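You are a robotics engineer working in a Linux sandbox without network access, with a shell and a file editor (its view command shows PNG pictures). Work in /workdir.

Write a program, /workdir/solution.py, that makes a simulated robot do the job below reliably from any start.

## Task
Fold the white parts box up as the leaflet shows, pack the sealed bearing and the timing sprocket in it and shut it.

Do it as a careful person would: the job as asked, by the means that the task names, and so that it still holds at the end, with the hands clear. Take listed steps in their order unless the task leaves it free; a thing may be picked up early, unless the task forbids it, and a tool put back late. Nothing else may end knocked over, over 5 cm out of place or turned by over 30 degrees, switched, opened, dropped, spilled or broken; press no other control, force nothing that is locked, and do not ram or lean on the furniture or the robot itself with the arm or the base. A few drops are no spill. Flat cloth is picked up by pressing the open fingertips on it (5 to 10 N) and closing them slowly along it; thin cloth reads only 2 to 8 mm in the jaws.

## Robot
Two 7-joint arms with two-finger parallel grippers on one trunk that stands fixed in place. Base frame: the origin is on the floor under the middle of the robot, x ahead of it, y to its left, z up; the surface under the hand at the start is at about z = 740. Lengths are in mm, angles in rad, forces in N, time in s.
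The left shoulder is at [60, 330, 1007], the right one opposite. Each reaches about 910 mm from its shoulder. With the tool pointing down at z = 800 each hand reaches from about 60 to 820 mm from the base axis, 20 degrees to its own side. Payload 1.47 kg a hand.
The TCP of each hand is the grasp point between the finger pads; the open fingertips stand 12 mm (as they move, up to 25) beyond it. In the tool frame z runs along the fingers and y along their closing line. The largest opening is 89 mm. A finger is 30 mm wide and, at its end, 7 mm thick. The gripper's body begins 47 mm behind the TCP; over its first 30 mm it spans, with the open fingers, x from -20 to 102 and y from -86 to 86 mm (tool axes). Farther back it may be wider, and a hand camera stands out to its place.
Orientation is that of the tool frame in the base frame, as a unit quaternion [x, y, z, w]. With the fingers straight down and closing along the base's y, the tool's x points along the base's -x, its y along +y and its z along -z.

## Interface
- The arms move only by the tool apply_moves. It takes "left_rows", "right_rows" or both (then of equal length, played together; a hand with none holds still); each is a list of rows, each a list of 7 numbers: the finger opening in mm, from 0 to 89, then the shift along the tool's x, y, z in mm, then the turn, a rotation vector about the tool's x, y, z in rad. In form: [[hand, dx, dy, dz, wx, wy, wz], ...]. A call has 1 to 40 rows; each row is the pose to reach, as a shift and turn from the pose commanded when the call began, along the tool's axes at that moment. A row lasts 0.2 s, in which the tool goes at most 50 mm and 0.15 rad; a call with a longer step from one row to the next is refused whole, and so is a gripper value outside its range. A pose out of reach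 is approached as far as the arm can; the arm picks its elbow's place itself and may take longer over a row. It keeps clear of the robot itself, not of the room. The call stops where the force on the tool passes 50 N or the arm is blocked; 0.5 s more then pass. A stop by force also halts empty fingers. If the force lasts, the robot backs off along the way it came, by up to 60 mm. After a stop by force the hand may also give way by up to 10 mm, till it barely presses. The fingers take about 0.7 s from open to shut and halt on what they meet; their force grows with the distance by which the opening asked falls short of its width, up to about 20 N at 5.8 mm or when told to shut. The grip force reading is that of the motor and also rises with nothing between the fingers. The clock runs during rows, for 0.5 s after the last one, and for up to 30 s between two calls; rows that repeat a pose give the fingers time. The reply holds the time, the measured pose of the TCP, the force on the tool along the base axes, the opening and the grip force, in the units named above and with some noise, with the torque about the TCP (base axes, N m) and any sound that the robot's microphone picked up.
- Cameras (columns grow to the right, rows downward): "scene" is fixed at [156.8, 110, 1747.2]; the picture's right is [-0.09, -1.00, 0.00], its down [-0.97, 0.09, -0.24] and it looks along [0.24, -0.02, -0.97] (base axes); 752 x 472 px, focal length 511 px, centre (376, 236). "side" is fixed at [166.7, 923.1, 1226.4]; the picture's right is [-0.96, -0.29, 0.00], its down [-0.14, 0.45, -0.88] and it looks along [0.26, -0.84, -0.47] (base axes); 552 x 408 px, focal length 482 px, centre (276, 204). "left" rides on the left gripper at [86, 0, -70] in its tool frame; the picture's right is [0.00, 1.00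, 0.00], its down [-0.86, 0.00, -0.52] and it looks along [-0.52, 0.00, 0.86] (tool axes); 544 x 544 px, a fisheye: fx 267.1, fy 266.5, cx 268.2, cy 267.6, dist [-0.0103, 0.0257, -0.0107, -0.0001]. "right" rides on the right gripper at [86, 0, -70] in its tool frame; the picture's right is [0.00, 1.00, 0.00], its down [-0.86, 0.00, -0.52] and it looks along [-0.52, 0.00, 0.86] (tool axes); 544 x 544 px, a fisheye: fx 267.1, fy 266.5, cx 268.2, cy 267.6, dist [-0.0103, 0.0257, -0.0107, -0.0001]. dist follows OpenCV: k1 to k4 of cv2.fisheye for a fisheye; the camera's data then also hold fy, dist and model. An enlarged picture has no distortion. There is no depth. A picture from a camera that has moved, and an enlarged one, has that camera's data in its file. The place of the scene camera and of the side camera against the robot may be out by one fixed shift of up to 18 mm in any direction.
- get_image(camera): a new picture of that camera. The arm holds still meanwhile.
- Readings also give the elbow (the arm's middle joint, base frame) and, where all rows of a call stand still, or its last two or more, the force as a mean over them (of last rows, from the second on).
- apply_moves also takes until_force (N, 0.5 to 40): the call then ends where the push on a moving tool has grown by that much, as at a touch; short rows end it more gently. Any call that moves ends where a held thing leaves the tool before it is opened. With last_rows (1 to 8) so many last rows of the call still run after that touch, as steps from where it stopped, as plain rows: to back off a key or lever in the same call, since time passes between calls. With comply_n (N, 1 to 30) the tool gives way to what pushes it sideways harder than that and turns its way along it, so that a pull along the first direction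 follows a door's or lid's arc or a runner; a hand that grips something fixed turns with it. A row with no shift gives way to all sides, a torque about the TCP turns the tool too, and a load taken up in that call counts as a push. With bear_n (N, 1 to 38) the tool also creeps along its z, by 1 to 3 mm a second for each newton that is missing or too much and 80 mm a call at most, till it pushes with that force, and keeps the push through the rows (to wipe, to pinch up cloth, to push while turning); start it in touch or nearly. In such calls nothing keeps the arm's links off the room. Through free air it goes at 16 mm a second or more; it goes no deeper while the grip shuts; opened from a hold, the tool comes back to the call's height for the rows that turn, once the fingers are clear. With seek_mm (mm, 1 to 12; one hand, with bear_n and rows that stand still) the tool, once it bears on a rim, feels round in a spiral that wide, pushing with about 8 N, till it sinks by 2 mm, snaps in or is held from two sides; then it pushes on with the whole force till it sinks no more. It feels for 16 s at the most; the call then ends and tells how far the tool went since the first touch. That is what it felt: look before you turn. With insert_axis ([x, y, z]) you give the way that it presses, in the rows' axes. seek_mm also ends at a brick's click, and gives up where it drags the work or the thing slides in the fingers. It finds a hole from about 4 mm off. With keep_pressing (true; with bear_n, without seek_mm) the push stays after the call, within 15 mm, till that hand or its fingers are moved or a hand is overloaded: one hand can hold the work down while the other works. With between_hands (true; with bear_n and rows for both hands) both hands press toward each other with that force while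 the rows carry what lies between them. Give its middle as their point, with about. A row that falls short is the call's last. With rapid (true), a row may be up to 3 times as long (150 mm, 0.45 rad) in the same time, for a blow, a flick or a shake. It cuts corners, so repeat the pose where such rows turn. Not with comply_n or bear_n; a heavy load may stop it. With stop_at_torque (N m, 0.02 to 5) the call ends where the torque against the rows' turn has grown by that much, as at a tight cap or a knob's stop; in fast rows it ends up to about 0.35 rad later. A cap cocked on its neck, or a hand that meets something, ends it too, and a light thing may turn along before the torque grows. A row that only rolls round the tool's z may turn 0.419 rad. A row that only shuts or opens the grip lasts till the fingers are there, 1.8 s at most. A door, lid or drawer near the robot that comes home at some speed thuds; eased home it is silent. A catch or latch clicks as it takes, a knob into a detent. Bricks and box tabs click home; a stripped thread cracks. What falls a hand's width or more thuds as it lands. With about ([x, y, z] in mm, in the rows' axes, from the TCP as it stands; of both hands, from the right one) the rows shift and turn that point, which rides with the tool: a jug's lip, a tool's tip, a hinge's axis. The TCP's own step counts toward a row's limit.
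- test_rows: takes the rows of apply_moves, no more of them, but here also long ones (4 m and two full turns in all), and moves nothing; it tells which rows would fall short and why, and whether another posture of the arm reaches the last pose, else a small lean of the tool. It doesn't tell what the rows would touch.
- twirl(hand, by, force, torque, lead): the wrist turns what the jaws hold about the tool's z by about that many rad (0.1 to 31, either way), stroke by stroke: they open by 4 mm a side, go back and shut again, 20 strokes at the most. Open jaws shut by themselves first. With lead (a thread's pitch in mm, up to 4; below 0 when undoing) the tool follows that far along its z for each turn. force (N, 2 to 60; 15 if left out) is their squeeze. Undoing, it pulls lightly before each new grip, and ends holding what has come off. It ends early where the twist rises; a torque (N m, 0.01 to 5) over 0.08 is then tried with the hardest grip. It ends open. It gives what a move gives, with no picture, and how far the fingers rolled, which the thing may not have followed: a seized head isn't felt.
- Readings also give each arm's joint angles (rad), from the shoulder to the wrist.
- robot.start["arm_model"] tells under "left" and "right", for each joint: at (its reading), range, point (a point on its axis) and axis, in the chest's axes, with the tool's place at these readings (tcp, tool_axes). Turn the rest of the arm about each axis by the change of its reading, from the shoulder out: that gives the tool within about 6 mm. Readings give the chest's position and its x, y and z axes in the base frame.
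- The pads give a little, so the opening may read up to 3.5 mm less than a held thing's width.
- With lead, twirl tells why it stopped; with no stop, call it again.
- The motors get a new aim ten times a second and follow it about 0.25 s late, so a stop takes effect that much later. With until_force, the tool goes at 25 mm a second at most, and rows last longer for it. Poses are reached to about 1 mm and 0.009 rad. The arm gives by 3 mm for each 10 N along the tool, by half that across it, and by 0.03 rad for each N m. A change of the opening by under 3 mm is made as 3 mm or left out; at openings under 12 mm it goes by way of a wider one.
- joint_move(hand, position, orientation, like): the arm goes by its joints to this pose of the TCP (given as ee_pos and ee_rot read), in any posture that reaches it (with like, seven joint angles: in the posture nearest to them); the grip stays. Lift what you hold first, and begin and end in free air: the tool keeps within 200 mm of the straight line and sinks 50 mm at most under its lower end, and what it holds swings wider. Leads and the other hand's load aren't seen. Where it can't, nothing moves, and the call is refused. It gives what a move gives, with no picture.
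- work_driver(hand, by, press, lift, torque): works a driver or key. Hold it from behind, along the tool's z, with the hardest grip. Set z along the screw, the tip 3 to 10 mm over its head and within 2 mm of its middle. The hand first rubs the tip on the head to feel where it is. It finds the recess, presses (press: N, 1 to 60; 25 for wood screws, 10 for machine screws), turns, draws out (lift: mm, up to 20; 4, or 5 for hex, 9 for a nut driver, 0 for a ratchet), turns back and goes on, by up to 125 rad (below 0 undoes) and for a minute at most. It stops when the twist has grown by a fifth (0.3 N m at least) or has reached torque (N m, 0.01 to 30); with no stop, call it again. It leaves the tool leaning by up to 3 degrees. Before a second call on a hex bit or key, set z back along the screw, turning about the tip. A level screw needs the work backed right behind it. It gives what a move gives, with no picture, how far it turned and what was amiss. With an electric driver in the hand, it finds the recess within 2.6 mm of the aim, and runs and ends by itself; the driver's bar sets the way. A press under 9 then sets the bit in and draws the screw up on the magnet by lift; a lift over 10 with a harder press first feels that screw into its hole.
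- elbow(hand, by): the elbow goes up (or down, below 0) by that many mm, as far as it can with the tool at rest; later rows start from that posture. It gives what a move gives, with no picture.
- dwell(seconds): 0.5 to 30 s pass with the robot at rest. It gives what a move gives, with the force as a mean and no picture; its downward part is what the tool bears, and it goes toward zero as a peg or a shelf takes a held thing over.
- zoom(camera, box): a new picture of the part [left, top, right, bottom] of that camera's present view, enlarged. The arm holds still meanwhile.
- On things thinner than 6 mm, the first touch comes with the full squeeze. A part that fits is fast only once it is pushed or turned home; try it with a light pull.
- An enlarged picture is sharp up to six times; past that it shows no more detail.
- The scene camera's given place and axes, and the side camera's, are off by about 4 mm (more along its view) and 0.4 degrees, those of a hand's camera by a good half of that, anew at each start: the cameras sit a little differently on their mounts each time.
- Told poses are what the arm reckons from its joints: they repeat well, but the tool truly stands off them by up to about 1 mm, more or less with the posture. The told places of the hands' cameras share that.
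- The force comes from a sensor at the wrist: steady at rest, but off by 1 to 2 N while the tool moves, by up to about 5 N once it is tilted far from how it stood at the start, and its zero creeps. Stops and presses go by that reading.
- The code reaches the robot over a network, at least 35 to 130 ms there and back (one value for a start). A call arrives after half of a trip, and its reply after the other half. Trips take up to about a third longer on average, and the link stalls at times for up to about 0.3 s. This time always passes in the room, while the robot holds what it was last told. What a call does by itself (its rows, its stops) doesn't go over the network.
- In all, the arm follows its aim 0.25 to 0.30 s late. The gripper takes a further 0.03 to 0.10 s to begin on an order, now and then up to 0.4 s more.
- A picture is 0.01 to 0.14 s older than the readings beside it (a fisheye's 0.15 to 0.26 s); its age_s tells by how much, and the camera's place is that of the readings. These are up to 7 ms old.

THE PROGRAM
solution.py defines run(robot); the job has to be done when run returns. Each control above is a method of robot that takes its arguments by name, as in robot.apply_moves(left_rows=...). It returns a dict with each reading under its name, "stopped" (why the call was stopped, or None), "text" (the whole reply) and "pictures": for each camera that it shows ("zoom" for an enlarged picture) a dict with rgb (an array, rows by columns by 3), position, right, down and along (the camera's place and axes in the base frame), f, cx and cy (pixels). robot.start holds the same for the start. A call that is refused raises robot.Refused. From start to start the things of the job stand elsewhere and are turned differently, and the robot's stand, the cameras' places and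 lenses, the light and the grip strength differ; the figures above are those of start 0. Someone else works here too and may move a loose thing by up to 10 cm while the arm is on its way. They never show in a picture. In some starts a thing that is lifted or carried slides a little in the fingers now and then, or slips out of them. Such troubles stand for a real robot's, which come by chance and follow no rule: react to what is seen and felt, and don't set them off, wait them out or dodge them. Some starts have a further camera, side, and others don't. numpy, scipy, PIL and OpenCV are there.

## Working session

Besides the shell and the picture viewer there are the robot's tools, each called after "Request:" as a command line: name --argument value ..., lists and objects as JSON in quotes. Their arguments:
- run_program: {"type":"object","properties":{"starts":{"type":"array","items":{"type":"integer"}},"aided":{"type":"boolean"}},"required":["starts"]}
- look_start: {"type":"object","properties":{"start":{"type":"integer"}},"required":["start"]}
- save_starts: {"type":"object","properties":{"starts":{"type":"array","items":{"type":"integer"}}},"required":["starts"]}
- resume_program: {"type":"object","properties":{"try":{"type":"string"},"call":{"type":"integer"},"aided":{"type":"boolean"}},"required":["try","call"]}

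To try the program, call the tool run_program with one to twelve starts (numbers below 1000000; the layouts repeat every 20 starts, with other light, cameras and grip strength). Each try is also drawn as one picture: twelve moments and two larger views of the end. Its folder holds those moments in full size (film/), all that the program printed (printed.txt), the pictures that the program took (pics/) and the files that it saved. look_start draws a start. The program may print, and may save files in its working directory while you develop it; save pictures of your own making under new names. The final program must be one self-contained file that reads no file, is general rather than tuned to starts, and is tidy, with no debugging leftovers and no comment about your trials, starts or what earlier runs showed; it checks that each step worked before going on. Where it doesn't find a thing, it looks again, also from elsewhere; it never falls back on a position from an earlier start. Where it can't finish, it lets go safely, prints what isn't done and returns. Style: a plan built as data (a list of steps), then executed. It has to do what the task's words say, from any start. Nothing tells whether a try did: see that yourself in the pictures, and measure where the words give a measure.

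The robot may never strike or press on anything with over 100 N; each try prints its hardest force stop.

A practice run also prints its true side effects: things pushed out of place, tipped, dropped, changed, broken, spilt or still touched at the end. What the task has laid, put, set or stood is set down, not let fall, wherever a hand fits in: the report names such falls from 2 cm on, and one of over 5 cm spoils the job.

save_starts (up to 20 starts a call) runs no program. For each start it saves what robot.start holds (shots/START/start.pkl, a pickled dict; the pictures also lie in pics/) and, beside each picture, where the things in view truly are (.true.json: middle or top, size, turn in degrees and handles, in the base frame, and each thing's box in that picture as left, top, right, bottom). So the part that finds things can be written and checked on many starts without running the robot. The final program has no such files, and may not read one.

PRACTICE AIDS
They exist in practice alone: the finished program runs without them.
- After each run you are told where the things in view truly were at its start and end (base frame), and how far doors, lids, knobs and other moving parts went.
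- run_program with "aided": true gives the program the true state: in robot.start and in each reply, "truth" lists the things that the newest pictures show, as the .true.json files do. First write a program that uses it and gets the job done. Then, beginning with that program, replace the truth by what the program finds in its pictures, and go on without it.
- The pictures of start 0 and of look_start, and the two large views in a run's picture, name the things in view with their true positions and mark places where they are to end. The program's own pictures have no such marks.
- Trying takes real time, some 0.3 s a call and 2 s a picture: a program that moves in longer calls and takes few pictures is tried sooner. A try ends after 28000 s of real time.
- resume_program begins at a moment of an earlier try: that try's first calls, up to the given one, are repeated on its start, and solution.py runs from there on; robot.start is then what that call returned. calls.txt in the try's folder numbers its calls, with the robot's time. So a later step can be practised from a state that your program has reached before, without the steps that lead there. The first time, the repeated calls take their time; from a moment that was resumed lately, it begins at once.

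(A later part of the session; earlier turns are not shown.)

Request:
run_program --starts '[80,82,89,90,93,94,99,47,48,53,55,56]' --aided true

```text
start 80: the program ran to its end; ended at 1246 s after 676 calls; force stops 0; side effects: none; picture: runs/080_start80/film.png
truly, at the start (base frame, mm): white parts box middle [485.0, 130.0, 741.0], turned 24.0 degrees; sealed bearing middle [465.0, -147.0, 749.0], turned -23.0 degrees; white parts box inside top [484.0, 132.0, 743.0], turned 24.0 degrees; timing sprocket middle [294.0, -72.0, 750.0], turned 38.0 degrees; white parts box left front ear middle [429.0, -22.0, 741.0], turned to -0.0 degrees (shut 90.0, open 0.0); white parts box inner wall middle [555.0, -30.0, 741.0], turned to 0.0 degrees (shut 90.0, open 0.0); white parts box wall top middle [544.0, -4.0, 741.0], turned to -0.0 degrees (shut 90.0, open 0.0); white parts box back wall middle [438.0, 238.0, 741.0], turned to -0.0 degrees (shut 90.0, open 0.0); white parts box front wall middle [532.0, 23.0, 741.0], turned to -0.0 degrees (shut 90.0, open 0.0); white parts box right back ear middle [540.0, 282.0, 741.0], turned to 0.0 degrees (shut 90.0, open 0.0); white parts box lid middle [393.0, 340.0, 741.0], turned to 0.0 degrees (shut 90.0, open 0.0); white parts box right side middle [588.0, 175.0, 741.0], turned to 0.0 degrees (shut 90.0, open 0.0); white parts box left back ear middle [335.0, 192.0, 741.0], turned to 0.0 degrees (shut 90.0, open 0.0); white parts box left side middle [382.0, 85.0, 741.0], turned to 0.0 degrees (shut 90.0, open 0.0); white parts box right lid wing middle [485.0, 384.0, 741.0], turned to 0.0 degrees (shut 90.0, open 0.0); white parts box left lid wing middle [298.0, 302.0, 741.0], turned to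 0.0 degrees (shut 90.0, open 0.0)
truly, at the end (base frame, mm): white parts box middle [455.0, -95.0, 741.0], turned 1.0 degrees; sealed bearing middle [421.0, -96.0, 752.0], turned 34.0 degrees; white parts box inside top [455.0, -93.0, 743.0], turned 1.0 degrees; timing sprocket middle [489.0, -95.0, 753.0], turned 100.0 degrees; white parts box wall top middle [457.0, -183.0, 793.0], turned to 89.0 degrees (shut 90.0, open 0.0); white parts box left front ear middle [399.0, -184.0, 767.0], turned to 89.6 degrees (shut 90.0, open 0.0); white parts box lid flap middle [457.0, -175.0, 770.0], turned to 86.8 degrees (shut 90.0, open 0.0); white parts box front wall middle [457.0, -187.0, 767.0], turned to 89.4 degrees (shut 90.0, open 0.0); white parts box inner wall middle [457.0, -179.0, 767.0], turned to 90.2 degrees (shut 90.0, open 0.0); white parts box left lid wing middle [375.0, -92.0, 772.0], turned to 96.0 degrees (shut 90.0, open 0.0); white parts box lid middle [455.0, -88.0, 792.0], turned to 92.9 degrees (shut 90.0, open 0.0); white parts box left side middle [368.0, -96.0, 767.0], turned to 89.3 degrees (shut 90.0, open 0.0); white parts box right front ear middle [514.0, -182.0, 767.0], turned to 89.6 degrees (shut 90.0, open 0.0); white parts box right lid wing middle [535.0, -89.0, 772.0], turned to 97.6 degrees (shut 90.0, open 0.0); white parts box left back ear middle [395.0, -7.0, 767.0], turned to 89.5 degrees (shut 90.0, open 0.0); white parts box right side middle [542.0, -93.0, 767.0], turned to 89.3 degrees (shut 90.0, open 0.0)
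truly, parts that move: white parts box left front ear turns from 90 (shut) to 0 (open) degrees: -0 at the start, -21.8 to 169.3 on the way, 89.6 at the end; white parts box inner wall turns from 90 (shut) to 0 (open) degrees: 0 at the start, -0.1 to 108.2 on the way, 90.2 at the end; white parts box wall top turns from 90 (shut) to 0 (open) degrees: -0 at the start, -0 to 96.4 on the way, 89 at the end; white parts box back wall turns from 90 (shut) to 0 (open) degrees: -0 at the start, -0.1 to 90.5 on the way, 87.6 at the end; white parts box front wall turns from 90 (shut) to 0 (open) degrees: -0 at the start, -0 to 90.5 on the way, 89.4 at the end; white parts box right back ear turns from 90 (shut) to 0 (open) degrees: 0 at the start, -17.3 to 169.3 on the way, 89.5 at the end; white parts box lid turns from 90 (shut) to 0 (open) degrees: 0 at the start, -1.8 to 92.9 on the way, 92.9 at the end; white parts box right side turns from 90 (shut) to 0 (open) degrees: 0 at the start, 0 to 142.4 on the way, 89.3 at the end
TROUBLE pack the sprocket : the jaws did not get the sprocket
TROUBLE shut the lid : a move was cut short (stopped in row 3 (right hand): the held thing left the tool; the commanded pose is now the measured one)
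The box is folded, packed and shut.

start 82: the program ran to its end; ended at 1206 s after 602 calls; force stops 0; side effects: none; picture: runs/080_start82/film.png
truly, at the start (base frame, mm): white parts box middle [522.0, -58.0, 741.0], turned 9.0 degrees; sealed bearing middle [656.0, -306.0, 749.0], turned 4.0 degrees; white parts box inside top [522.0, -56.0, 743.0], turned 9.0 degrees; timing sprocket middle [668.0, -232.0, 750.0], turned -91.0 degrees; white parts box back wall middle [503.0, 58.0, 741.0], turned to -0.0 degrees (shut 90.0, open 0.0); white parts box left back ear middle [393.0, 39.0, 741.0], turned to 0.0 degrees (shut 90.0, open 0.0); white parts box lid middle [485.0, 168.0, 741.0], turned to 0.0 degrees (shut 90.0, open 0.0); white parts box left lid wing middle [384.0, 155.0, 741.0], turned to 0.0 degrees (shut 90.0, open 0.0); white parts box left side middle [411.0, -76.0, 741.0], turned to 0.0 degrees (shut 90.0, open 0.0); white parts box right back ear middle [614.0, 75.0, 741.0], turned to 0.0 degrees (shut 90.0, open 0.0); white parts box inner wall middle [550.0, -230.0, 741.0], turned to 0.0 degrees (shut 90.0, open 0.0); white parts box right lid wing middle [585.0, 188.0, 741.0], turned to 0.0 degrees (shut 90.0, open 0.0); white parts box right side middle [633.0, -40.0, 741.0], turned to 0.0 degrees (shut 90.0, open 0.0); white parts box left front ear middle [430.0, -192.0, 741.0], turned to -0.0 degrees (shut 90.0, open 0.0); white parts box wall top middle [545.0, -202.0, 741.0], turned to -0.0 degrees (shut 90.0, open 0.0); white parts box lid flap middle [468.0, 274.0, 741.0], turned to 0.0 degrees (shut 90.0, open 0.0)
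truly, at the end (base frame, mm): white parts box middle [513.0, -93.0, 741.0], turned 1.0 degrees; sealed bearing middle [479.0, -94.0, 752.0], turned 22.0 degrees; white parts box inside top [513.0, -92.0, 743.0], turned 1.0 degrees; timing sprocket middle [547.0, -93.0, 753.0], turned -71.0 degrees; white parts box wall top middle [515.0, -182.0, 793.0], turned to 90.0 degrees (shut 90.0, open 0.0); white parts box left front ear middle [457.0, -183.0, 767.0], turned to 89.6 degrees (shut 90.0, open 0.0); white parts box front wall middle [515.0, -185.0, 767.0], turned to 89.4 degrees (shut 90.0, open 0.0); white parts box lid flap middle [515.0, -174.0, 769.0], turned to 86.5 degrees (shut 90.0, open 0.0); white parts box inner wall middle [515.0, -178.0, 767.0], turned to 89.2 degrees (shut 90.0, open 0.0); white parts box lid middle [513.0, -86.0, 791.0], turned to 93.2 degrees (shut 90.0, open 0.0); white parts box left lid wing middle [434.0, -91.0, 771.0], turned to 96.5 degrees (shut 90.0, open 0.0); white parts box left side middle [427.0, -95.0, 767.0], turned to 89.5 degrees (shut 90.0, open 0.0); white parts box right front ear middle [572.0, -181.0, 767.0], turned to 89.6 degrees (shut 90.0, open 0.0); white parts box right lid wing middle [593.0, -88.0, 771.0], turned to 97.9 degrees (shut 90.0, open 0.0); white parts box left back ear middle [454.0, -6.0, 767.0], turned to 89.4 degrees (shut 90.0, open 0.0); white parts box right side middle [600.0, -92.0, 767.0], turned to 89.4 degrees (shut 90.0, open 0.0)
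truly, parts that move: white parts box back wall turns from 90 (shut) to 0 (open) degrees: -0 at the start, -0.1 to 89.4 on the way, 87.6 at the end; white parts box left back ear turns from 90 (shut) to 0 (open) degrees: 0 at the start, -25.4 to 171.7 on the way, 89.4 at the end; white parts box lid turns from 90 (shut) to 0 (open) degrees: 0 at the start, -1.9 to 93.2 on the way, 93.2 at the end; white parts box left lid wing turns from 90 (shut) to 0 (open) degrees: 0 at the start, 0 to 170 on the way, 96.5 at the end; white parts box left side turns from 90 (shut) to 0 (open) degrees: 0 at the start, 0 to 145.3 on the way, 89.5 at the end; white parts box right back ear turns from 90 (shut) to 0 (open) degrees: 0 at the start, -21 to 170.7 on the way, 89.5 at the end; white parts box inner wall turns from 90 (shut) to 0 (open) degrees: 0 at the start, 0 to 108.4 on the way, 89.2 at the end; white parts box right lid wing turns from 90 (shut) to 0 (open) degrees: 0 at the start, 0 to 172 on the way, 97.9 at the end
The box is folded, packed and shut.

start 89: the program ran to its end; ended at 1124 s after 598 calls; force stops 0; side effects: none; picture: runs/080_start89/film.png
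truly, at the start (base frame, mm): white parts box middle [423.0, 107.0, 741.0], turned 28.0 degrees; sealed bearing middle [372.0, -219.0, 749.0], turned -23.0 degrees; white parts box inside top [422.0, 109.0, 743.0], turned 28.0 degrees; timing sprocket middle [550.0, -269.0, 750.0], turned 38.0 degrees; white parts box right side middle [521.0, 160.0, 741.0], turned to -0.0 degrees (shut 90.0, open 0.0); white parts box front wall middle [478.0, 4.0, 741.0], turned to -0.0 degrees (shut 90.0, open 0.0); white parts box right front ear middle [577.0, 57.0, 741.0], turned to -0.0 degrees (shut 90.0, open 0.0); white parts box wall top middle [492.0, -22.0, 741.0], turned to -0.0 degrees (shut 90.0, open 0.0); white parts box inner wall middle [505.0, -47.0, 741.0], turned to -0.0 degrees (shut 90.0, open 0.0); white parts box back wall middle [367.0, 210.0, 741.0], turned to -0.0 degrees (shut 90.0, open 0.0); white parts box right back ear middle [466.0, 263.0, 741.0], turned to 0.0 degrees (shut 90.0, open 0.0); white parts box left side middle [324.0, 54.0, 741.0], turned to 0.0 degrees (shut 90.0, open 0.0); white parts box left front ear middle [380.0, -50.0, 741.0], turned to -0.0 degrees (shut 90.0, open 0.0); white parts box left back ear middle [269.0, 157.0, 741.0], turned to 0.0 degrees (shut 90.0, open 0.0); leaflet middle [804.0, 167.0, 873.0], turned -77.0 degrees; white parts box lid middle [314.0, 309.0, 741.0], turned to -0.0 degrees (shut 90.0, open 0.0)
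truly, at the end (base frame, mm): white parts box middle [452.0, -92.0, 741.0], turned 2.0 degrees; sealed bearing middle [418.0, -93.0, 752.0], turned 47.0 degrees; white parts box inside top [452.0, -91.0, 743.0], turned 2.0 degrees; timing sprocket middle [488.0, -91.0, 753.0], turned 83.0 degrees; white parts box wall top middle [455.0, -181.0, 793.0], turned to 89.4 degrees (shut 90.0, open 0.0); white parts box left front ear middle [397.0, -183.0, 767.0], turned to 89.6 degrees (shut 90.0, open 0.0); white parts box lid flap middle [454.0, -173.0, 769.0], turned to 86.6 degrees (shut 90.0, open 0.0); white parts box front wall middle [455.0, -184.0, 767.0], turned to 89.4 degrees (shut 90.0, open 0.0); white parts box inner wall middle [454.0, -177.0, 767.0], turned to 89.8 degrees (shut 90.0, open 0.0); white parts box left lid wing middle [372.0, -91.0, 771.0], turned to 95.9 degrees (shut 90.0, open 0.0); white parts box lid middle [452.0, -85.0, 791.0], turned to 93.1 degrees (shut 90.0, open 0.0); white parts box left side middle [365.0, -95.0, 767.0], turned to 89.4 degrees (shut 90.0, open 0.0); white parts box right front ear middle [512.0, -179.0, 767.0], turned to 89.6 degrees (shut 90.0, open 0.0); white parts box right lid wing middle [531.0, -86.0, 772.0], turned to 97.4 degrees (shut 90.0, open 0.0); white parts box left back ear middle [391.0, -6.0, 767.0], turned to 89.4 degrees (shut 90.0, open 0.0); white parts box right side middle [539.0, -90.0, 767.0], turned to 89.4 degrees (shut 90.0, open 0.0)
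truly, parts that move: white parts box right side turns from 90 (shut) to 0 (open) degrees: -0 at the start, -0 to 143.7 on the way, 89.4 at the end; white parts box front wall turns from 90 (shut) to 0 (open) degrees: -0 at the start, -0 to 90.6 on the way, 89.4 at the end; white parts box right front ear turns from 90 (shut) to 0 (open) degrees: -0 at the start, -20.9 to 170.9 on the way, 89.6 at the end; white parts box wall top turns from 90 (shut) to 0 (open) degrees: -0 at the start, -0 to 96.8 on the way, 89.4 at the end; white parts box inner wall turns from 90 (shut) to 0 (open) degrees: -0 at the start, -0 to 107.8 on the way, 89.8 at the end; white parts box back wall turns from 90 (shut) to 0 (open) degrees: -0 at the start, -0.1 to 89.5 on the way, 87.6 at the end; white parts box right back ear turns from 90 (shut) to 0 (open) degrees: 0 at the start, -20.8 to 171.7 on the way, 89.5 at the end; white parts box left side turns from 90 (shut) to 0 (open) degrees: 0 at the start, 0 to 145.3 on the way, 89.4 at the end
The box is folded, packed and shut.

start 90: the program ran to its end; ended at 1192 s after 615 calls; force stops 0; side effects: none; picture: runs/080_start90/film.png
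truly, at the start (base frame, mm): white parts box middle [578.0, -23.0, 741.0], turned 21.0 degrees; sealed bearing middle [474.0, -251.0, 749.0], turned -131.0 degrees; white parts box inside top [577.0, -21.0, 743.0], turned 21.0 degrees; timing sprocket middle [670.0, -269.0, 750.0], turned -104.0 degrees; white parts box left back ear middle [432.0, 47.0, 741.0], turned to 0.0 degrees (shut 90.0, open 0.0); white parts box left lid wing middle [400.0, 159.0, 741.0], turned to 0.0 degrees (shut 90.0, open 0.0); white parts box back wall middle [536.0, 87.0, 741.0], turned to -0.0 degrees (shut 90.0, open 0.0); white parts box lid middle [496.0, 192.0, 741.0], turned to 0.0 degrees (shut 90.0, open 0.0); white parts box left front ear middle [515.0, -172.0, 741.0], turned to -0.0 degrees (shut 90.0, open 0.0); white parts box left side middle [473.0, -62.0, 741.0], turned to 0.0 degrees (shut 90.0, open 0.0); white parts box lid flap middle [458.0, 292.0, 741.0], turned to 0.0 degrees (shut 90.0, open 0.0); white parts box right lid wing middle [590.0, 231.0, 741.0], turned to 0.0 degrees (shut 90.0, open 0.0); white parts box right back ear middle [641.0, 126.0, 741.0], turned to 0.0 degrees (shut 90.0, open 0.0); white parts box inner wall middle [640.0, -186.0, 741.0], turned to 0.0 degrees (shut 90.0, open 0.0); white parts box wall top middle [630.0, -159.0, 741.0], turned to -0.0 degrees (shut 90.0, open 0.0); white parts box front wall middle [620.0, -132.0, 741.0], turned to -0.0 degrees (shut 90.0, open 0.0)
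truly, at the end (base frame, mm): white parts box middle [482.0, -91.0, 741.0], turned 1.0 degrees; sealed bearing middle [449.0, -91.0, 752.0], turned -113.0 degrees; white parts box inside top [482.0, -90.0, 743.0], turned 1.0 degrees; timing sprocket middle [517.0, -89.0, 753.0], turned -88.0 degrees; white parts box wall top middle [484.0, -180.0, 793.0], turned to 90.2 degrees (shut 90.0, open 0.0); white parts box left front ear middle [427.0, -181.0, 767.0], turned to 89.6 degrees (shut 90.0, open 0.0); white parts box front wall middle [484.0, -183.0, 767.0], turned to 89.4 degrees (shut 90.0, open 0.0); white parts box lid flap middle [484.0, -171.0, 769.0], turned to 86.5 degrees (shut 90.0, open 0.0); white parts box inner wall middle [484.0, -176.0, 767.0], turned to 89.0 degrees (shut 90.0, open 0.0); white parts box lid middle [482.0, -84.0, 791.0], turned to 93.2 degrees (shut 90.0, open 0.0); white parts box left lid wing middle [402.0, -89.0, 771.0], turned to 96.7 degrees (shut 90.0, open 0.0); white parts box left side middle [395.0, -93.0, 767.0], turned to 89.4 degrees (shut 90.0, open 0.0); white parts box right front ear middle [542.0, -178.0, 767.0], turned to 89.6 degrees (shut 90.0, open 0.0); white parts box right lid wing middle [561.0, -85.0, 771.0], turned to 97.7 degrees (shut 90.0, open 0.0); white parts box right side middle [569.0, -89.0, 767.0], turned to 89.4 degrees (shut 90.0, open 0.0); white parts box left back ear middle [422.0, -4.0, 767.0], turned to 89.4 degrees (shut 90.0, open 0.0)
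truly, parts that move: white parts box left back ear turns from 90 (shut) to 0 (open) degrees: 0 at the start, -25.1 to 169.4 on the way, 89.4 at the end; white parts box left lid wing turns from 90 (shut) to 0 (open) degrees: 0 at the start, 0 to 170.8 on the way, 96.7 at the end; white parts box back wall turns from 90 (shut) to 0 (open) degrees: -0 at the start, -0.1 to 89.1 on the way, 87.6 at the end; white parts box lid turns from 90 (shut) to 0 (open) degrees: 0 at the start, -1.8 to 93.2 on the way, 93.2 at the end; white parts box left front ear turns from 90 (shut) to 0 (open) degrees: -0 at the start, -25.1 to 171.2 on the way, 89.6 at the end; white parts box left side turns from 90 (shut) to 0 (open) degrees: 0 at the start, 0 to 145.2 on the way, 89.4 at the end; white parts box lid flap turns from 90 (shut) to 0 (open) degrees: 0 at the start, 0 to 112.7 on the way, 86.5 at the end; white parts box right lid wing turns from 90 (shut) to 0 (open) degrees: 0 at the start, 0 to 172 on the way, 97.7 at the end
The box is folded, packed and shut.

start 93: the program ran to its end; ended at 1156 s after 615 calls; force stops 0; side effects: none; picture: runs/080_start93/film.png
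truly, at the start (base frame, mm): white parts box middle [535.0, 61.0, 741.0], turned -21.0 degrees; sealed bearing middle [541.0, -216.0, 749.0], turned -160.0 degrees; white parts box inside top [536.0, 63.0, 743.0], turned -21.0 degrees; timing sprocket middle [730.0, -181.0, 750.0], turned -112.0 degrees; white parts box left back ear middle [471.0, 210.0, 741.0], turned to 0.0 degrees (shut 90.0, open 0.0); white parts box left side middle [430.0, 101.0, 741.0], turned to 0.0 degrees (shut 90.0, open 0.0); white parts box back wall middle [576.0, 171.0, 741.0], turned to -0.0 degrees (shut 90.0, open 0.0); white parts box left lid wing middle [522.0, 315.0, 741.0], turned to 0.0 degrees (shut 90.0, open 0.0); white parts box left front ear middle [389.0, -9.0, 741.0], turned to -0.0 degrees (shut 90.0, open 0.0); white parts box lid middle [616.0, 276.0, 741.0], turned to 0.0 degrees (shut 90.0, open 0.0); white parts box inner wall middle [473.0, -102.0, 741.0], turned to 0.0 degrees (shut 90.0, open 0.0); white parts box front wall middle [494.0, -49.0, 741.0], turned to -0.0 degrees (shut 90.0, open 0.0); white parts box wall top middle [483.0, -76.0, 741.0], turned to -0.0 degrees (shut 90.0, open 0.0); white parts box right back ear middle [681.0, 131.0, 741.0], turned to 0.0 degrees (shut 90.0, open 0.0); white parts box right side middle [640.0, 22.0, 741.0], turned to 0.0 degrees (shut 90.0, open 0.0); white parts box right lid wing middle [713.0, 243.0, 741.0], turned to 0.0 degrees (shut 90.0, open 0.0)
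truly, at the end (base frame, mm): white parts box middle [509.0, -93.0, 741.0], turned -1.0 degrees; sealed bearing middle [475.0, -93.0, 752.0], turned -91.0 degrees; white parts box inside top [509.0, -92.0, 743.0], turned -1.0 degrees; timing sprocket middle [545.0, -94.0, 753.0], turned 179.0 degrees; white parts box wall top middle [508.0, -182.0, 793.0], turned to 89.7 degrees (shut 90.0, open 0.0); white parts box left front ear middle [451.0, -181.0, 767.0], turned to 89.6 degrees (shut 90.0, open 0.0); white parts box front wall middle [508.0, -185.0, 767.0], turned to 89.4 degrees (shut 90.0, open 0.0); white parts box lid flap middle [508.0, -174.0, 769.0], turned to 86.5 degrees (shut 90.0, open 0.0); white parts box inner wall middle [508.0, -178.0, 767.0], turned to 89.5 degrees (shut 90.0, open 0.0); white parts box lid middle [509.0, -86.0, 791.0], turned to 93.3 degrees (shut 90.0, open 0.0); white parts box left lid wing middle [429.0, -89.0, 771.0], turned to 95.8 degrees (shut 90.0, open 0.0); white parts box left side middle [422.0, -93.0, 767.0], turned to 89.4 degrees (shut 90.0, open 0.0); white parts box right front ear middle [566.0, -182.0, 767.0], turned to 89.6 degrees (shut 90.0, open 0.0); white parts box right lid wing middle [589.0, -90.0, 771.0], turned to 97.6 degrees (shut 90.0, open 0.0); white parts box right side middle [596.0, -94.0, 767.0], turned to 89.4 degrees (shut 90.0, open 0.0); white parts box left back ear middle [452.0, -4.0, 767.0], turned to 89.5 degrees (shut 90.0, open 0.0)
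truly, parts that move: white parts box left back ear turns from 90 (shut) to 0 (open) degrees: 0 at the start, -23.3 to 171.1 on the way, 89.5 at the end; white parts box left side turns from 90 (shut) to 0 (open) degrees: 0 at the start, 0 to 144.5 on the way, 89.4 at the end; white parts box back wall turns from 90 (shut) to 0 (open) degrees: -0 at the start, -0.1 to 89.3 on the way, 87.6 at the end; white parts box left lid wing turns from 90 (shut) to 0 (open) degrees: 0 at the start, 0 to 169.1 on the way, 95.8 at the end; white parts box left front ear turns from 90 (shut) to 0 (open) degrees: -0 at the start, -23.3 to 169.9 on the way, 89.6 at the end; white parts box lid turns from 90 (shut) to 0 (open) degrees: 0 at the start, -1.7 to 93.3 on the way, 93.3 at the end; white parts box inner wall turns from 90 (shut) to 0 (open) degrees: 0 at the start, 0 to 109.4 on the way, 89.5 at the end; white parts box front wall turns from 90 (shut) to 0 (open) degrees: -0 at the start, -0 to 90.7 on the way, 89.4 at the end
TROUBLE move the bearing out of the way : the jaws did not get the bearing
The box is folded, packed and shut.

start 94: the program ran to its end; ended at 1129 s after 607 calls; force stops 0; side effects: none; picture: runs/080_start94/film.png
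truly, at the start (base frame, mm): white parts box middle [386.0, 69.0, 741.0], turned 8.0 degrees; sealed bearing middle [290.0, -230.0, 749.0], turned -171.0 degrees; white parts box inside top [386.0, 71.0, 743.0], turned 8.0 degrees; timing sprocket middle [499.0, -281.0, 750.0], turned 106.0 degrees; leaflet middle [644.0, 175.0, 873.0], turned -91.0 degrees; white parts box right side middle [497.0, 85.0, 741.0], turned to 0.0 degrees (shut 90.0, open 0.0); white parts box right back ear middle [481.0, 201.0, 741.0], turned to 0.0 degrees (shut 90.0, open 0.0); white parts box back wall middle [370.0, 186.0, 741.0], turned to -0.0 degrees (shut 90.0, open 0.0); white parts box right front ear middle [513.0, -31.0, 741.0], turned to -0.0 degrees (shut 90.0, open 0.0); white parts box front wall middle [402.0, -47.0, 741.0], turned to -0.0 degrees (shut 90.0, open 0.0); white parts box wall top middle [406.0, -75.0, 741.0], turned to -0.0 degrees (shut 90.0, open 0.0); white parts box left side middle [275.0, 54.0, 741.0], turned to 0.0 degrees (shut 90.0, open 0.0); white parts box inner wall middle [410.0, -103.0, 741.0], turned to 0.0 degrees (shut 90.0, open 0.0); white parts box left back ear middle [259.0, 170.0, 741.0], turned to 0.0 degrees (shut 90.0, open 0.0); white parts box left front ear middle [291.0, -62.0, 741.0], turned to -0.0 degrees (shut 90.0, open 0.0); white parts box right lid wing middle [455.0, 314.0, 741.0], turned to 0.0 degrees (shut 90.0, open 0.0)
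truly, at the end (base frame, mm): white parts box middle [359.0, -94.0, 741.0], turned 1.0 degrees; sealed bearing middle [323.0, -96.0, 752.0], turned -161.0 degrees; white parts box inside top [359.0, -93.0, 743.0], turned 1.0 degrees; timing sprocket middle [392.0, -94.0, 753.0], turned 121.0 degrees; white parts box wall top middle [361.0, -183.0, 793.0], turned to 89.2 degrees (shut 90.0, open 0.0); white parts box front wall middle [361.0, -186.0, 767.0], turned to 89.4 degrees (shut 90.0, open 0.0); white parts box lid flap middle [361.0, -175.0, 768.0], turned to 86.4 degrees (shut 90.0, open 0.0); white parts box inner wall middle [361.0, -179.0, 767.0], turned to 90.0 degrees (shut 90.0, open 0.0); white parts box left front ear middle [303.0, -184.0, 767.0], turned to 89.6 degrees (shut 90.0, open 0.0); white parts box right front ear middle [418.0, -182.0, 767.0], turned to 89.6 degrees (shut 90.0, open 0.0); white parts box lid middle [359.0, -87.0, 791.0], turned to 93.4 degrees (shut 90.0, open 0.0); white parts box left lid wing middle [279.0, -92.0, 771.0], turned to 96.1 degrees (shut 90.0, open 0.0); white parts box left side middle [272.0, -96.0, 767.0], turned to 89.4 degrees (shut 90.0, open 0.0); white parts box right lid wing middle [438.0, -89.0, 771.0], turned to 97.4 degrees (shut 90.0, open 0.0); white parts box right side middle [446.0, -93.0, 767.0], turned to 89.4 degrees (shut 90.0, open 0.0); white parts box left back ear middle [299.0, -7.0, 767.0], turned to 89.5 degrees (shut 90.0, open 0.0)
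truly, parts that move: white parts box right side turns from 90 (shut) to 0 (open) degrees: 0 at the start, 0 to 144.1 on the way, 89.4 at the end; white parts box right back ear turns from 90 (shut) to 0 (open) degrees: 0 at the start, -21.9 to 171.2 on the way, 89.5 at the end; white parts box back wall turns from 90 (shut) to 0 (open) degrees: -0 at the start, -0.1 to 89.9 on the way, 87.6 at the end; white parts box right front ear turns from 90 (shut) to 0 (open) degrees: -0 at the start, -22 to 170.9 on the way, 89.6 at the end; white parts box front wall turns from 90 (shut) to 0 (open) degrees: -0 at the start, -0 to 90.5 on the way, 89.4 at the end; white parts box wall top turns from 90 (shut) to 0 (open) degrees: -0 at the start, -0 to 97.3 on the way, 89.2 at the end; white parts box left side turns from 90 (shut) to 0 (open) degrees: 0 at the start, 0 to 145.2 on the way, 89.4 at the end; white parts box inner wall turns from 90 (shut) to 0 (open) degrees: 0 at the start, 0 to 109.3 on the way, 90 at the end
The box is folded, packed and shut.

start 99: the program ran to its end; ended at 1222 s after 655 calls; force stops 0; side effects: none; picture: runs/080_start99/film.png
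truly, at the start (base frame, mm): white parts box middle [501.0, 184.0, 741.0], turned 40.0 degrees; sealed bearing middle [444.0, -60.0, 749.0], turned 78.0 degrees; white parts box inside top [500.0, 185.0, 743.0], turned 40.0 degrees; timing sprocket middle [652.0, -184.0, 750.0], turned -47.0 degrees; white parts box back wall middle [427.0, 274.0, 741.0], turned to -0.0 degrees (shut 90.0, open 0.0); white parts box right back ear middle [513.0, 345.0, 741.0], turned to 0.0 degrees (shut 90.0, open 0.0); white parts box lid middle [355.0, 361.0, 741.0], turned to -0.0 degrees (shut 90.0, open 0.0); white parts box right lid wing middle [432.0, 428.0, 741.0], turned to 0.0 degrees (shut 90.0, open 0.0); white parts box left back ear middle [341.0, 202.0, 741.0], turned to 0.0 degrees (shut 90.0, open 0.0); white parts box left lid wing middle [274.0, 298.0, 741.0], turned to 0.0 degrees (shut 90.0, open 0.0); white parts box right side middle [588.0, 255.0, 741.0], turned to -0.0 degrees (shut 90.0, open 0.0); white parts box left side middle [415.0, 112.0, 741.0], turned to 0.0 degrees (shut 90.0, open 0.0); white parts box lid flap middle [287.0, 443.0, 741.0], turned to 0.0 degrees (shut 90.0, open 0.0); white parts box left front ear middle [490.0, 22.0, 741.0], turned to -0.0 degrees (shut 90.0, open 0.0); white parts box inner wall middle [613.0, 49.0, 741.0], turned to -0.0 degrees (shut 90.0, open 0.0); white parts box front wall middle [576.0, 94.0, 741.0], turned to -0.0 degrees (shut 90.0, open 0.0)
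truly, at the end (base frame, mm): white parts box middle [485.0, -92.0, 741.0], turned 2.0 degrees; sealed bearing middle [451.0, -92.0, 752.0], turned 151.0 degrees; white parts box inside top [485.0, -90.0, 743.0], turned 2.0 degrees; timing sprocket middle [521.0, -90.0, 753.0], turned -39.0 degrees; white parts box wall top middle [487.0, -180.0, 792.0], turned to 90.8 degrees (shut 90.0, open 0.0); white parts box left front ear middle [430.0, -182.0, 767.0], turned to 89.6 degrees (shut 90.0, open 0.0); white parts box front wall middle [487.0, -183.0, 767.0], turned to 89.4 degrees (shut 90.0, open 0.0); white parts box lid flap middle [487.0, -172.0, 769.0], turned to 86.5 degrees (shut 90.0, open 0.0); white parts box inner wall middle [487.0, -176.0, 767.0], turned to 88.4 degrees (shut 90.0, open 0.0); white parts box left lid wing middle [405.0, -90.0, 771.0], turned to 95.8 degrees (shut 90.0, open 0.0); white parts box lid middle [484.0, -85.0, 791.0], turned to 93.2 degrees (shut 90.0, open 0.0); white parts box left side middle [398.0, -94.0, 767.0], turned to 89.6 degrees (shut 90.0, open 0.0); white parts box right front ear middle [545.0, -178.0, 767.0], turned to 89.6 degrees (shut 90.0, open 0.0); white parts box right lid wing middle [564.0, -85.0, 771.0], turned to 97.5 degrees (shut 90.0, open 0.0); white parts box left back ear middle [424.0, -5.0, 767.0], turned to 89.4 degrees (shut 90.0, open 0.0); white parts box right side middle [571.0, -89.0, 767.0], turned to 89.4 degrees (shut 90.0, open 0.0)
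truly, parts that move: white parts box back wall turns from 90 (shut) to 0 (open) degrees: -0 at the start, -0.1 to 89.5 on the way, 87.6 at the end; white parts box right back ear turns from 90 (shut) to 0 (open) degrees: 0 at the start, -20.4 to 170.5 on the way, 89.4 at the end; white parts box lid turns from 90 (shut) to 0 (open) degrees: -0 at the start, -1.7 to 93.2 on the way, 93.2 at the end; white parts box right lid wing turns from 90 (shut) to 0 (open) degrees: 0 at the start, 0 to 172 on the way, 97.5 at the end; white parts box left back ear turns from 90 (shut) to 0 (open) degrees: 0 at the start, -25.2 to 170.1 on the way, 89.4 at the end; white parts box left lid wing turns from 90 (shut) to 0 (open) degrees: 0 at the start, 0 to 169.5 on the way, 95.8 at the end; white parts box right side turns from 90 (shut) to 0 (open) degrees: -0 at the start, -0 to 143.6 on the way, 89.4 at the end; white parts box left side turns from 90 (shut) to 0 (open) degrees: 0 at the start, 0 to 145.3 on the way, 89.6 at the end
TROUBLE move the bearing out of the way : a move was cut short (stopped in row 3 (right hand): the held thing left the tool; the commanded pose is now the measured one)
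The box is folded, packed and shut.

start 47: the program ran to its end; ended at 1105 s after 575 calls; force stops 0; side effects: none; picture: runs/080_start47/film.png
truly, at the start (base frame, mm): white parts box middle [490.0, 57.0, 741.0], turned 2.0 degrees; sealed bearing middle [323.0, -253.0, 749.0], turned -153.0 degrees; white parts box inside top [489.0, 59.0, 743.0], turned 2.0 degrees; timing sprocket middle [423.0, -282.0, 750.0], turned 103.0 degrees; white parts box right back ear middle [598.0, 177.0, 741.0], turned to 0.0 degrees (shut 90.0, open 0.0); white parts box right side middle [602.0, 60.0, 741.0], turned to 0.0 degrees (shut 90.0, open 0.0); white parts box back wall middle [486.0, 174.0, 741.0], turned to -0.0 degrees (shut 90.0, open 0.0); white parts box right lid wing middle [585.0, 292.0, 741.0], turned to 0.0 degrees (shut 90.0, open 0.0); leaflet middle [751.0, -16.0, 873.0], turned -95.0 degrees; white parts box lid middle [484.0, 286.0, 741.0], turned to 0.0 degrees (shut 90.0, open 0.0); white parts box right front ear middle [605.0, -58.0, 741.0], turned to -0.0 degrees (shut 90.0, open 0.0); white parts box left back ear middle [375.0, 171.0, 741.0], turned to 0.0 degrees (shut 90.0, open 0.0); white parts box front wall middle [493.0, -60.0, 741.0], turned to -0.0 degrees (shut 90.0, open 0.0); white parts box left side middle [377.0, 54.0, 741.0], turned to 0.0 degrees (shut 90.0, open 0.0); white parts box left lid wing middle [381.0, 287.0, 741.0], turned to 0.0 degrees (shut 90.0, open 0.0); white parts box lid flap middle [481.0, 394.0, 741.0], turned to 0.0 degrees (shut 90.0, open 0.0)
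truly, at the end (base frame, mm): white parts box middle [452.0, -92.0, 741.0], turned 1.0 degrees; sealed bearing middle [418.0, -92.0, 752.0], turned -74.0 degrees; white parts box inside top [452.0, -90.0, 743.0], turned 1.0 degrees; timing sprocket middle [487.0, -91.0, 753.0], turned 117.0 degrees; white parts box wall top middle [453.0, -180.0, 793.0], turned to 89.8 degrees (shut 90.0, open 0.0); white parts box left front ear middle [396.0, -181.0, 767.0], turned to 89.6 degrees (shut 90.0, open 0.0); white parts box front wall middle [453.0, -184.0, 767.0], turned to 89.4 degrees (shut 90.0, open 0.0); white parts box lid flap middle [453.0, -172.0, 768.0], turned to 86.4 degrees (shut 90.0, open 0.0); white parts box inner wall middle [453.0, -176.0, 767.0], turned to 89.4 degrees (shut 90.0, open 0.0); white parts box lid middle [452.0, -85.0, 791.0], turned to 93.4 degrees (shut 90.0, open 0.0); white parts box left lid wing middle [372.0, -88.0, 771.0], turned to 96.0 degrees (shut 90.0, open 0.0); white parts box left side middle [366.0, -93.0, 767.0], turned to 89.5 degrees (shut 90.0, open 0.0); white parts box right front ear middle [511.0, -180.0, 767.0], turned to 89.6 degrees (shut 90.0, open 0.0); white parts box right lid wing middle [532.0, -87.0, 771.0], turned to 97.5 degrees (shut 90.0, open 0.0); white parts box right side middle [539.0, -91.0, 767.0], turned to 89.4 degrees (shut 90.0, open 0.0); white parts box left back ear middle [393.0, -4.0, 767.0], turned to 89.4 degrees (shut 90.0, open 0.0)
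truly, parts that move: white parts box right back ear turns from 90 (shut) to 0 (open) degrees: 0 at the start, -20.2 to 170.1 on the way, 89.4 at the end; white parts box right side turns from 90 (shut) to 0 (open) degrees: 0 at the start, 0 to 143.5 on the way, 89.4 at the end; white parts box back wall turns from 90 (shut) to 0 (open) degrees: -0 at the start, -0.1 to 89.5 on the way, 87.6 at the end; white parts box right lid wing turns from 90 (shut) to 0 (open) degrees: 0 at the start, 0 to 172 on the way, 97.5 at the end; white parts box lid turns from 90 (shut) to 0 (open) degrees: 0 at the start, -1.8 to 93.4 on the way, 93.4 at the end; white parts box right front ear turns from 90 (shut) to 0 (open) degrees: -0 at the start, -20.3 to 169.7 on the way, 89.6 at the end; white parts box left back ear turns from 90 (shut) to 0 (open) degrees: 0 at the start, -24.1 to 171.3 on the way, 89.4 at the end; white parts box front wall turns from 90 (shut) to 0 (open) degrees: -0 at the start, -0 to 90.6 on the way, 89.4 at the end
The box is folded, packed and shut.

start 48: the program ran to its end; ended at 1266 s after 658 calls; force stops 0; side effects: none; picture: runs/080_start48/film.png
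truly, at the start (base frame, mm): white parts box middle [466.0, 94.0, 741.0], turned 30.0 degrees; sealed bearing middle [449.0, -127.0, 749.0], turned -120.0 degrees; white parts box inside top [466.0, 96.0, 743.0], turned 30.0 degrees; timing sprocket middle [681.0, -139.0, 750.0], turned 62.0 degrees; white parts box back wall middle [407.0, 195.0, 741.0], turned to -0.0 degrees (shut 90.0, open 0.0); white parts box lid middle [351.0, 292.0, 741.0], turned to 0.0 degrees (shut 90.0, open 0.0); white parts box right back ear middle [504.0, 252.0, 741.0], turned to 0.0 degrees (shut 90.0, open 0.0); white parts box left back ear middle [311.0, 138.0, 741.0], turned to 0.0 degrees (shut 90.0, open 0.0); white parts box right lid wing middle [437.0, 346.0, 741.0], turned to 0.0 degrees (shut 90.0, open 0.0); white parts box left lid wing middle [261.0, 243.0, 741.0], turned to 0.0 degrees (shut 90.0, open 0.0); white parts box left front ear middle [429.0, -64.0, 741.0], turned to -0.0 degrees (shut 90.0, open 0.0); white parts box right side middle [563.0, 151.0, 741.0], turned to -0.0 degrees (shut 90.0, open 0.0); white parts box inner wall middle [555.0, -56.0, 741.0], turned to -0.0 degrees (shut 90.0, open 0.0); white parts box left side middle [370.0, 37.0, 741.0], turned to 0.0 degrees (shut 90.0, open 0.0); white parts box wall top middle [540.0, -32.0, 741.0], turned to -0.0 degrees (shut 90.0, open 0.0); white parts box lid flap middle [296.0, 385.0, 741.0], turned to 0.0 degrees (shut 90.0, open 0.0)
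truly, at the end (base frame, mm): white parts box middle [481.0, -95.0, 741.0], turned 0.0 degrees; sealed bearing middle [444.0, -97.0, 752.0], turned -50.0 degrees; white parts box inside top [481.0, -93.0, 743.0], turned 0.0 degrees; timing sprocket middle [519.0, -96.0, 753.0], turned 40.0 degrees; white parts box wall top middle [482.0, -184.0, 793.0], turned to 90.3 degrees (shut 90.0, open 0.0); white parts box left front ear middle [424.0, -184.0, 767.0], turned to 89.6 degrees (shut 90.0, open 0.0); white parts box lid flap middle [482.0, -175.0, 770.0], turned to 86.8 degrees (shut 90.0, open 0.0); white parts box front wall middle [482.0, -187.0, 767.0], turned to 89.4 degrees (shut 90.0, open 0.0); white parts box inner wall middle [482.0, -180.0, 767.0], turned to 88.9 degrees (shut 90.0, open 0.0); white parts box lid middle [481.0, -88.0, 792.0], turned to 93.0 degrees (shut 90.0, open 0.0); white parts box left lid wing middle [401.0, -92.0, 772.0], turned to 96.1 degrees (shut 90.0, open 0.0); white parts box left side middle [395.0, -96.0, 767.0], turned to 89.5 degrees (shut 90.0, open 0.0); white parts box right front ear middle [539.0, -183.0, 767.0], turned to 89.6 degrees (shut 90.0, open 0.0); white parts box right lid wing middle [561.0, -91.0, 772.0], turned to 97.7 degrees (shut 90.0, open 0.0); white parts box right side middle [568.0, -95.0, 767.0], turned to 89.4 degrees (shut 90.0, open 0.0); white parts box left back ear middle [423.0, -7.0, 767.0], turned to 89.4 degrees (shut 90.0, open 0.0)
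truly, parts that move: white parts box back wall turns from 90 (shut) to 0 (open) degrees: -0 at the start, -0.1 to 89.5 on the way, 87.6 at the end; white parts box lid turns from 90 (shut) to 0 (open) degrees: 0 at the start, -1.7 to 93 on the way, 93 at the end; white parts box right back ear turns from 90 (shut) to 0 (open) degrees: 0 at the start, -21.5 to 172 on the way, 89.4 at the end; white parts box left back ear turns from 90 (shut) to 0 (open) degrees: 0 at the start, -23.8 to 171.8 on the way, 89.4 at the end; white parts box right lid wing turns from 90 (shut) to 0 (open) degrees: 0 at the start, 0 to 172 on the way, 97.7 at the end; white parts box left lid wing turns from 90 (shut) to 0 (open) degrees: 0 at the start, 0 to 169.3 on the way, 96.1 at the end; white parts box left front ear turns from 90 (shut) to 0 (open) degrees: -0 at the start, -23.8 to 169.5 on the way, 89.6 at the end; white parts box right side turns from 90 (shut) to 0 (open) degrees: -0 at the start, -0 to 143.9 on the way, 89.4 at the end
TROUBLE pack the sprocket : a move was cut short (stopped in row 3 (right hand): the held thing left the tool; the commanded pose is now the measured one)
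The box is folded, packed and shut.

start 53: the program ran to its end; ended at 1254 s after 654 calls; force stops 0; side effects: none; picture: runs/080_start53/film.png
truly, at the start (base frame, mm): white parts box middle [535.0, 61.0, 741.0], turned -21.0 degrees; sealed bearing middle [541.0, -216.0, 749.0], turned -160.0 degrees; white parts box inside top [536.0, 63.0, 743.0], turned -21.0 degrees; timing sprocket middle [730.0, -181.0, 750.0], turned -112.0 degrees; white parts box inner wall middle [473.0, -102.0, 741.0], turned to 0.0 degrees (shut 90.0, open 0.0); white parts box left side middle [430.0, 101.0, 741.0], turned to 0.0 degrees (shut 90.0, open 0.0); white parts box wall top middle [483.0, -76.0, 741.0], turned to -0.0 degrees (shut 90.0, open 0.0); white parts box left front ear middle [389.0, -9.0, 741.0], turned to -0.0 degrees (shut 90.0, open 0.0); white parts box left back ear middle [471.0, 210.0, 741.0], turned to 0.0 degrees (shut 90.0, open 0.0); white parts box front wall middle [494.0, -49.0, 741.0], turned to -0.0 degrees (shut 90.0, open 0.0); white parts box right front ear middle [598.0, -88.0, 741.0], turned to -0.0 degrees (shut 90.0, open 0.0); white parts box back wall middle [576.0, 171.0, 741.0], turned to -0.0 degrees (shut 90.0, open 0.0); white parts box left lid wing middle [522.0, 315.0, 741.0], turned to 0.0 degrees (shut 90.0, open 0.0); white parts box right side middle [640.0, 22.0, 741.0], turned to 0.0 degrees (shut 90.0, open 0.0); white parts box lid middle [616.0, 276.0, 741.0], turned to 0.0 degrees (shut 90.0, open 0.0)
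truly, at the end (base frame, mm): white parts box middle [514.0, -91.0, 741.0], turned 1.0 degrees; sealed bearing middle [480.0, -91.0, 752.0], turned -98.0 degrees; white parts box inside top [514.0, -90.0, 743.0], turned 1.0 degrees; timing sprocket middle [552.0, -90.0, 753.0], turned -178.0 degrees; white parts box wall top middle [516.0, -180.0, 793.0], turned to 90.3 degrees (shut 90.0, open 0.0); white parts box left front ear middle [458.0, -181.0, 767.0], turned to 89.6 degrees (shut 90.0, open 0.0); white parts box front wall middle [516.0, -183.0, 767.0], turned to 89.4 degrees (shut 90.0, open 0.0); white parts box lid flap middle [516.0, -172.0, 769.0], turned to 86.5 degrees (shut 90.0, open 0.0); white parts box inner wall middle [516.0, -176.0, 767.0], turned to 88.9 degrees (shut 90.0, open 0.0); white parts box left lid wing middle [434.0, -89.0, 771.0], turned to 95.9 degrees (shut 90.0, open 0.0); white parts box lid middle [514.0, -84.0, 791.0], turned to 93.2 degrees (shut 90.0, open 0.0); white parts box left side middle [428.0, -93.0, 767.0], turned to 89.4 degrees (shut 90.0, open 0.0); white parts box right front ear middle [573.0, -179.0, 767.0], turned to 89.6 degrees (shut 90.0, open 0.0); white parts box right lid wing middle [594.0, -86.0, 771.0], turned to 97.5 degrees (shut 90.0, open 0.0); white parts box left back ear middle [455.0, -4.0, 767.0], turned to 89.5 degrees (shut 90.0, open 0.0); white parts box right side middle [601.0, -90.0, 767.0], turned to 89.4 degrees (shut 90.0, open 0.0)
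truly, parts that move: white parts box inner wall turns from 90 (shut) to 0 (open) degrees: 0 at the start, 0 to 109.2 on the way, 88.9 at the end; white parts box left side turns from 90 (shut) to 0 (open) degrees: 0 at the start, 0 to 143.7 on the way, 89.4 at the end; white parts box wall top turns from 90 (shut) to 0 (open) degrees: -0 at the start, -0 to 98.3 on the way, 90.3 at the end; white parts box left front ear turns from 90 (shut) to 0 (open) degrees: -0 at the start, -20.9 to 169.7 on the way, 89.6 at the end; white parts box left back ear turns from 90 (shut) to 0 (open) degrees: 0 at the start, -20.9 to 171.9 on the way, 89.5 at the end; white parts box front wall turns from 90 (shut) to 0 (open) degrees: -0 at the start, -0 to 91.8 on the way, 89.4 at the end; white parts box right front ear turns from 90 (shut) to 0 (open) degrees: -0 at the start, -18.5 to 170.8 on the way, 89.6 at the end; white parts box back wall turns from 90 (shut) to 0 (open) degrees: -0 at the start, -0.1 to 89.9 on the way, 87.6 at the end
TROUBLE fold the far wing : the box has been moved
The box is folded, packed and shut.

start 55: the program ran to its end; ended at 1348 s after 720 calls; force stops 4, the hardest at 54 N; side effects: none; picture: runs/080_start55/film.png
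truly, at the start (base frame, mm): white parts box middle [406.0, 133.0, 741.0], turned -5.0 degrees; sealed bearing middle [494.0, -111.0, 749.0], turned -134.0 degrees; white parts box inside top [407.0, 134.0, 743.0], turned -5.0 degrees; timing sprocket middle [576.0, -114.0, 750.0], turned 164.0 degrees; white parts box back wall middle [417.0, 250.0, 741.0], turned to -0.0 degrees (shut 90.0, open 0.0); white parts box right side middle [518.0, 123.0, 741.0], turned to 0.0 degrees (shut 90.0, open 0.0); white parts box right back ear middle [528.0, 239.0, 741.0], turned to 0.0 degrees (shut 90.0, open 0.0); white parts box inner wall middle [391.0, -41.0, 741.0], turned to 0.0 degrees (shut 90.0, open 0.0); white parts box left side middle [295.0, 143.0, 741.0], turned to 0.0 degrees (shut 90.0, open 0.0); white parts box left back ear middle [305.0, 259.0, 741.0], turned to 0.0 degrees (shut 90.0, open 0.0); white parts box wall top middle [393.0, -13.0, 741.0], turned to -0.0 degrees (shut 90.0, open 0.0); white parts box right front ear middle [507.0, 6.0, 741.0], turned to -0.0 degrees (shut 90.0, open 0.0); white parts box front wall middle [396.0, 16.0, 741.0], turned to -0.0 degrees (shut 90.0, open 0.0); white parts box lid middle [427.0, 361.0, 741.0], turned to 0.0 degrees (shut 90.0, open 0.0); white parts box left front ear middle [284.0, 26.0, 741.0], turned to -0.0 degrees (shut 90.0, open 0.0); white parts box right lid wing middle [529.0, 355.0, 741.0], turned to 0.0 degrees (shut 90.0, open 0.0)
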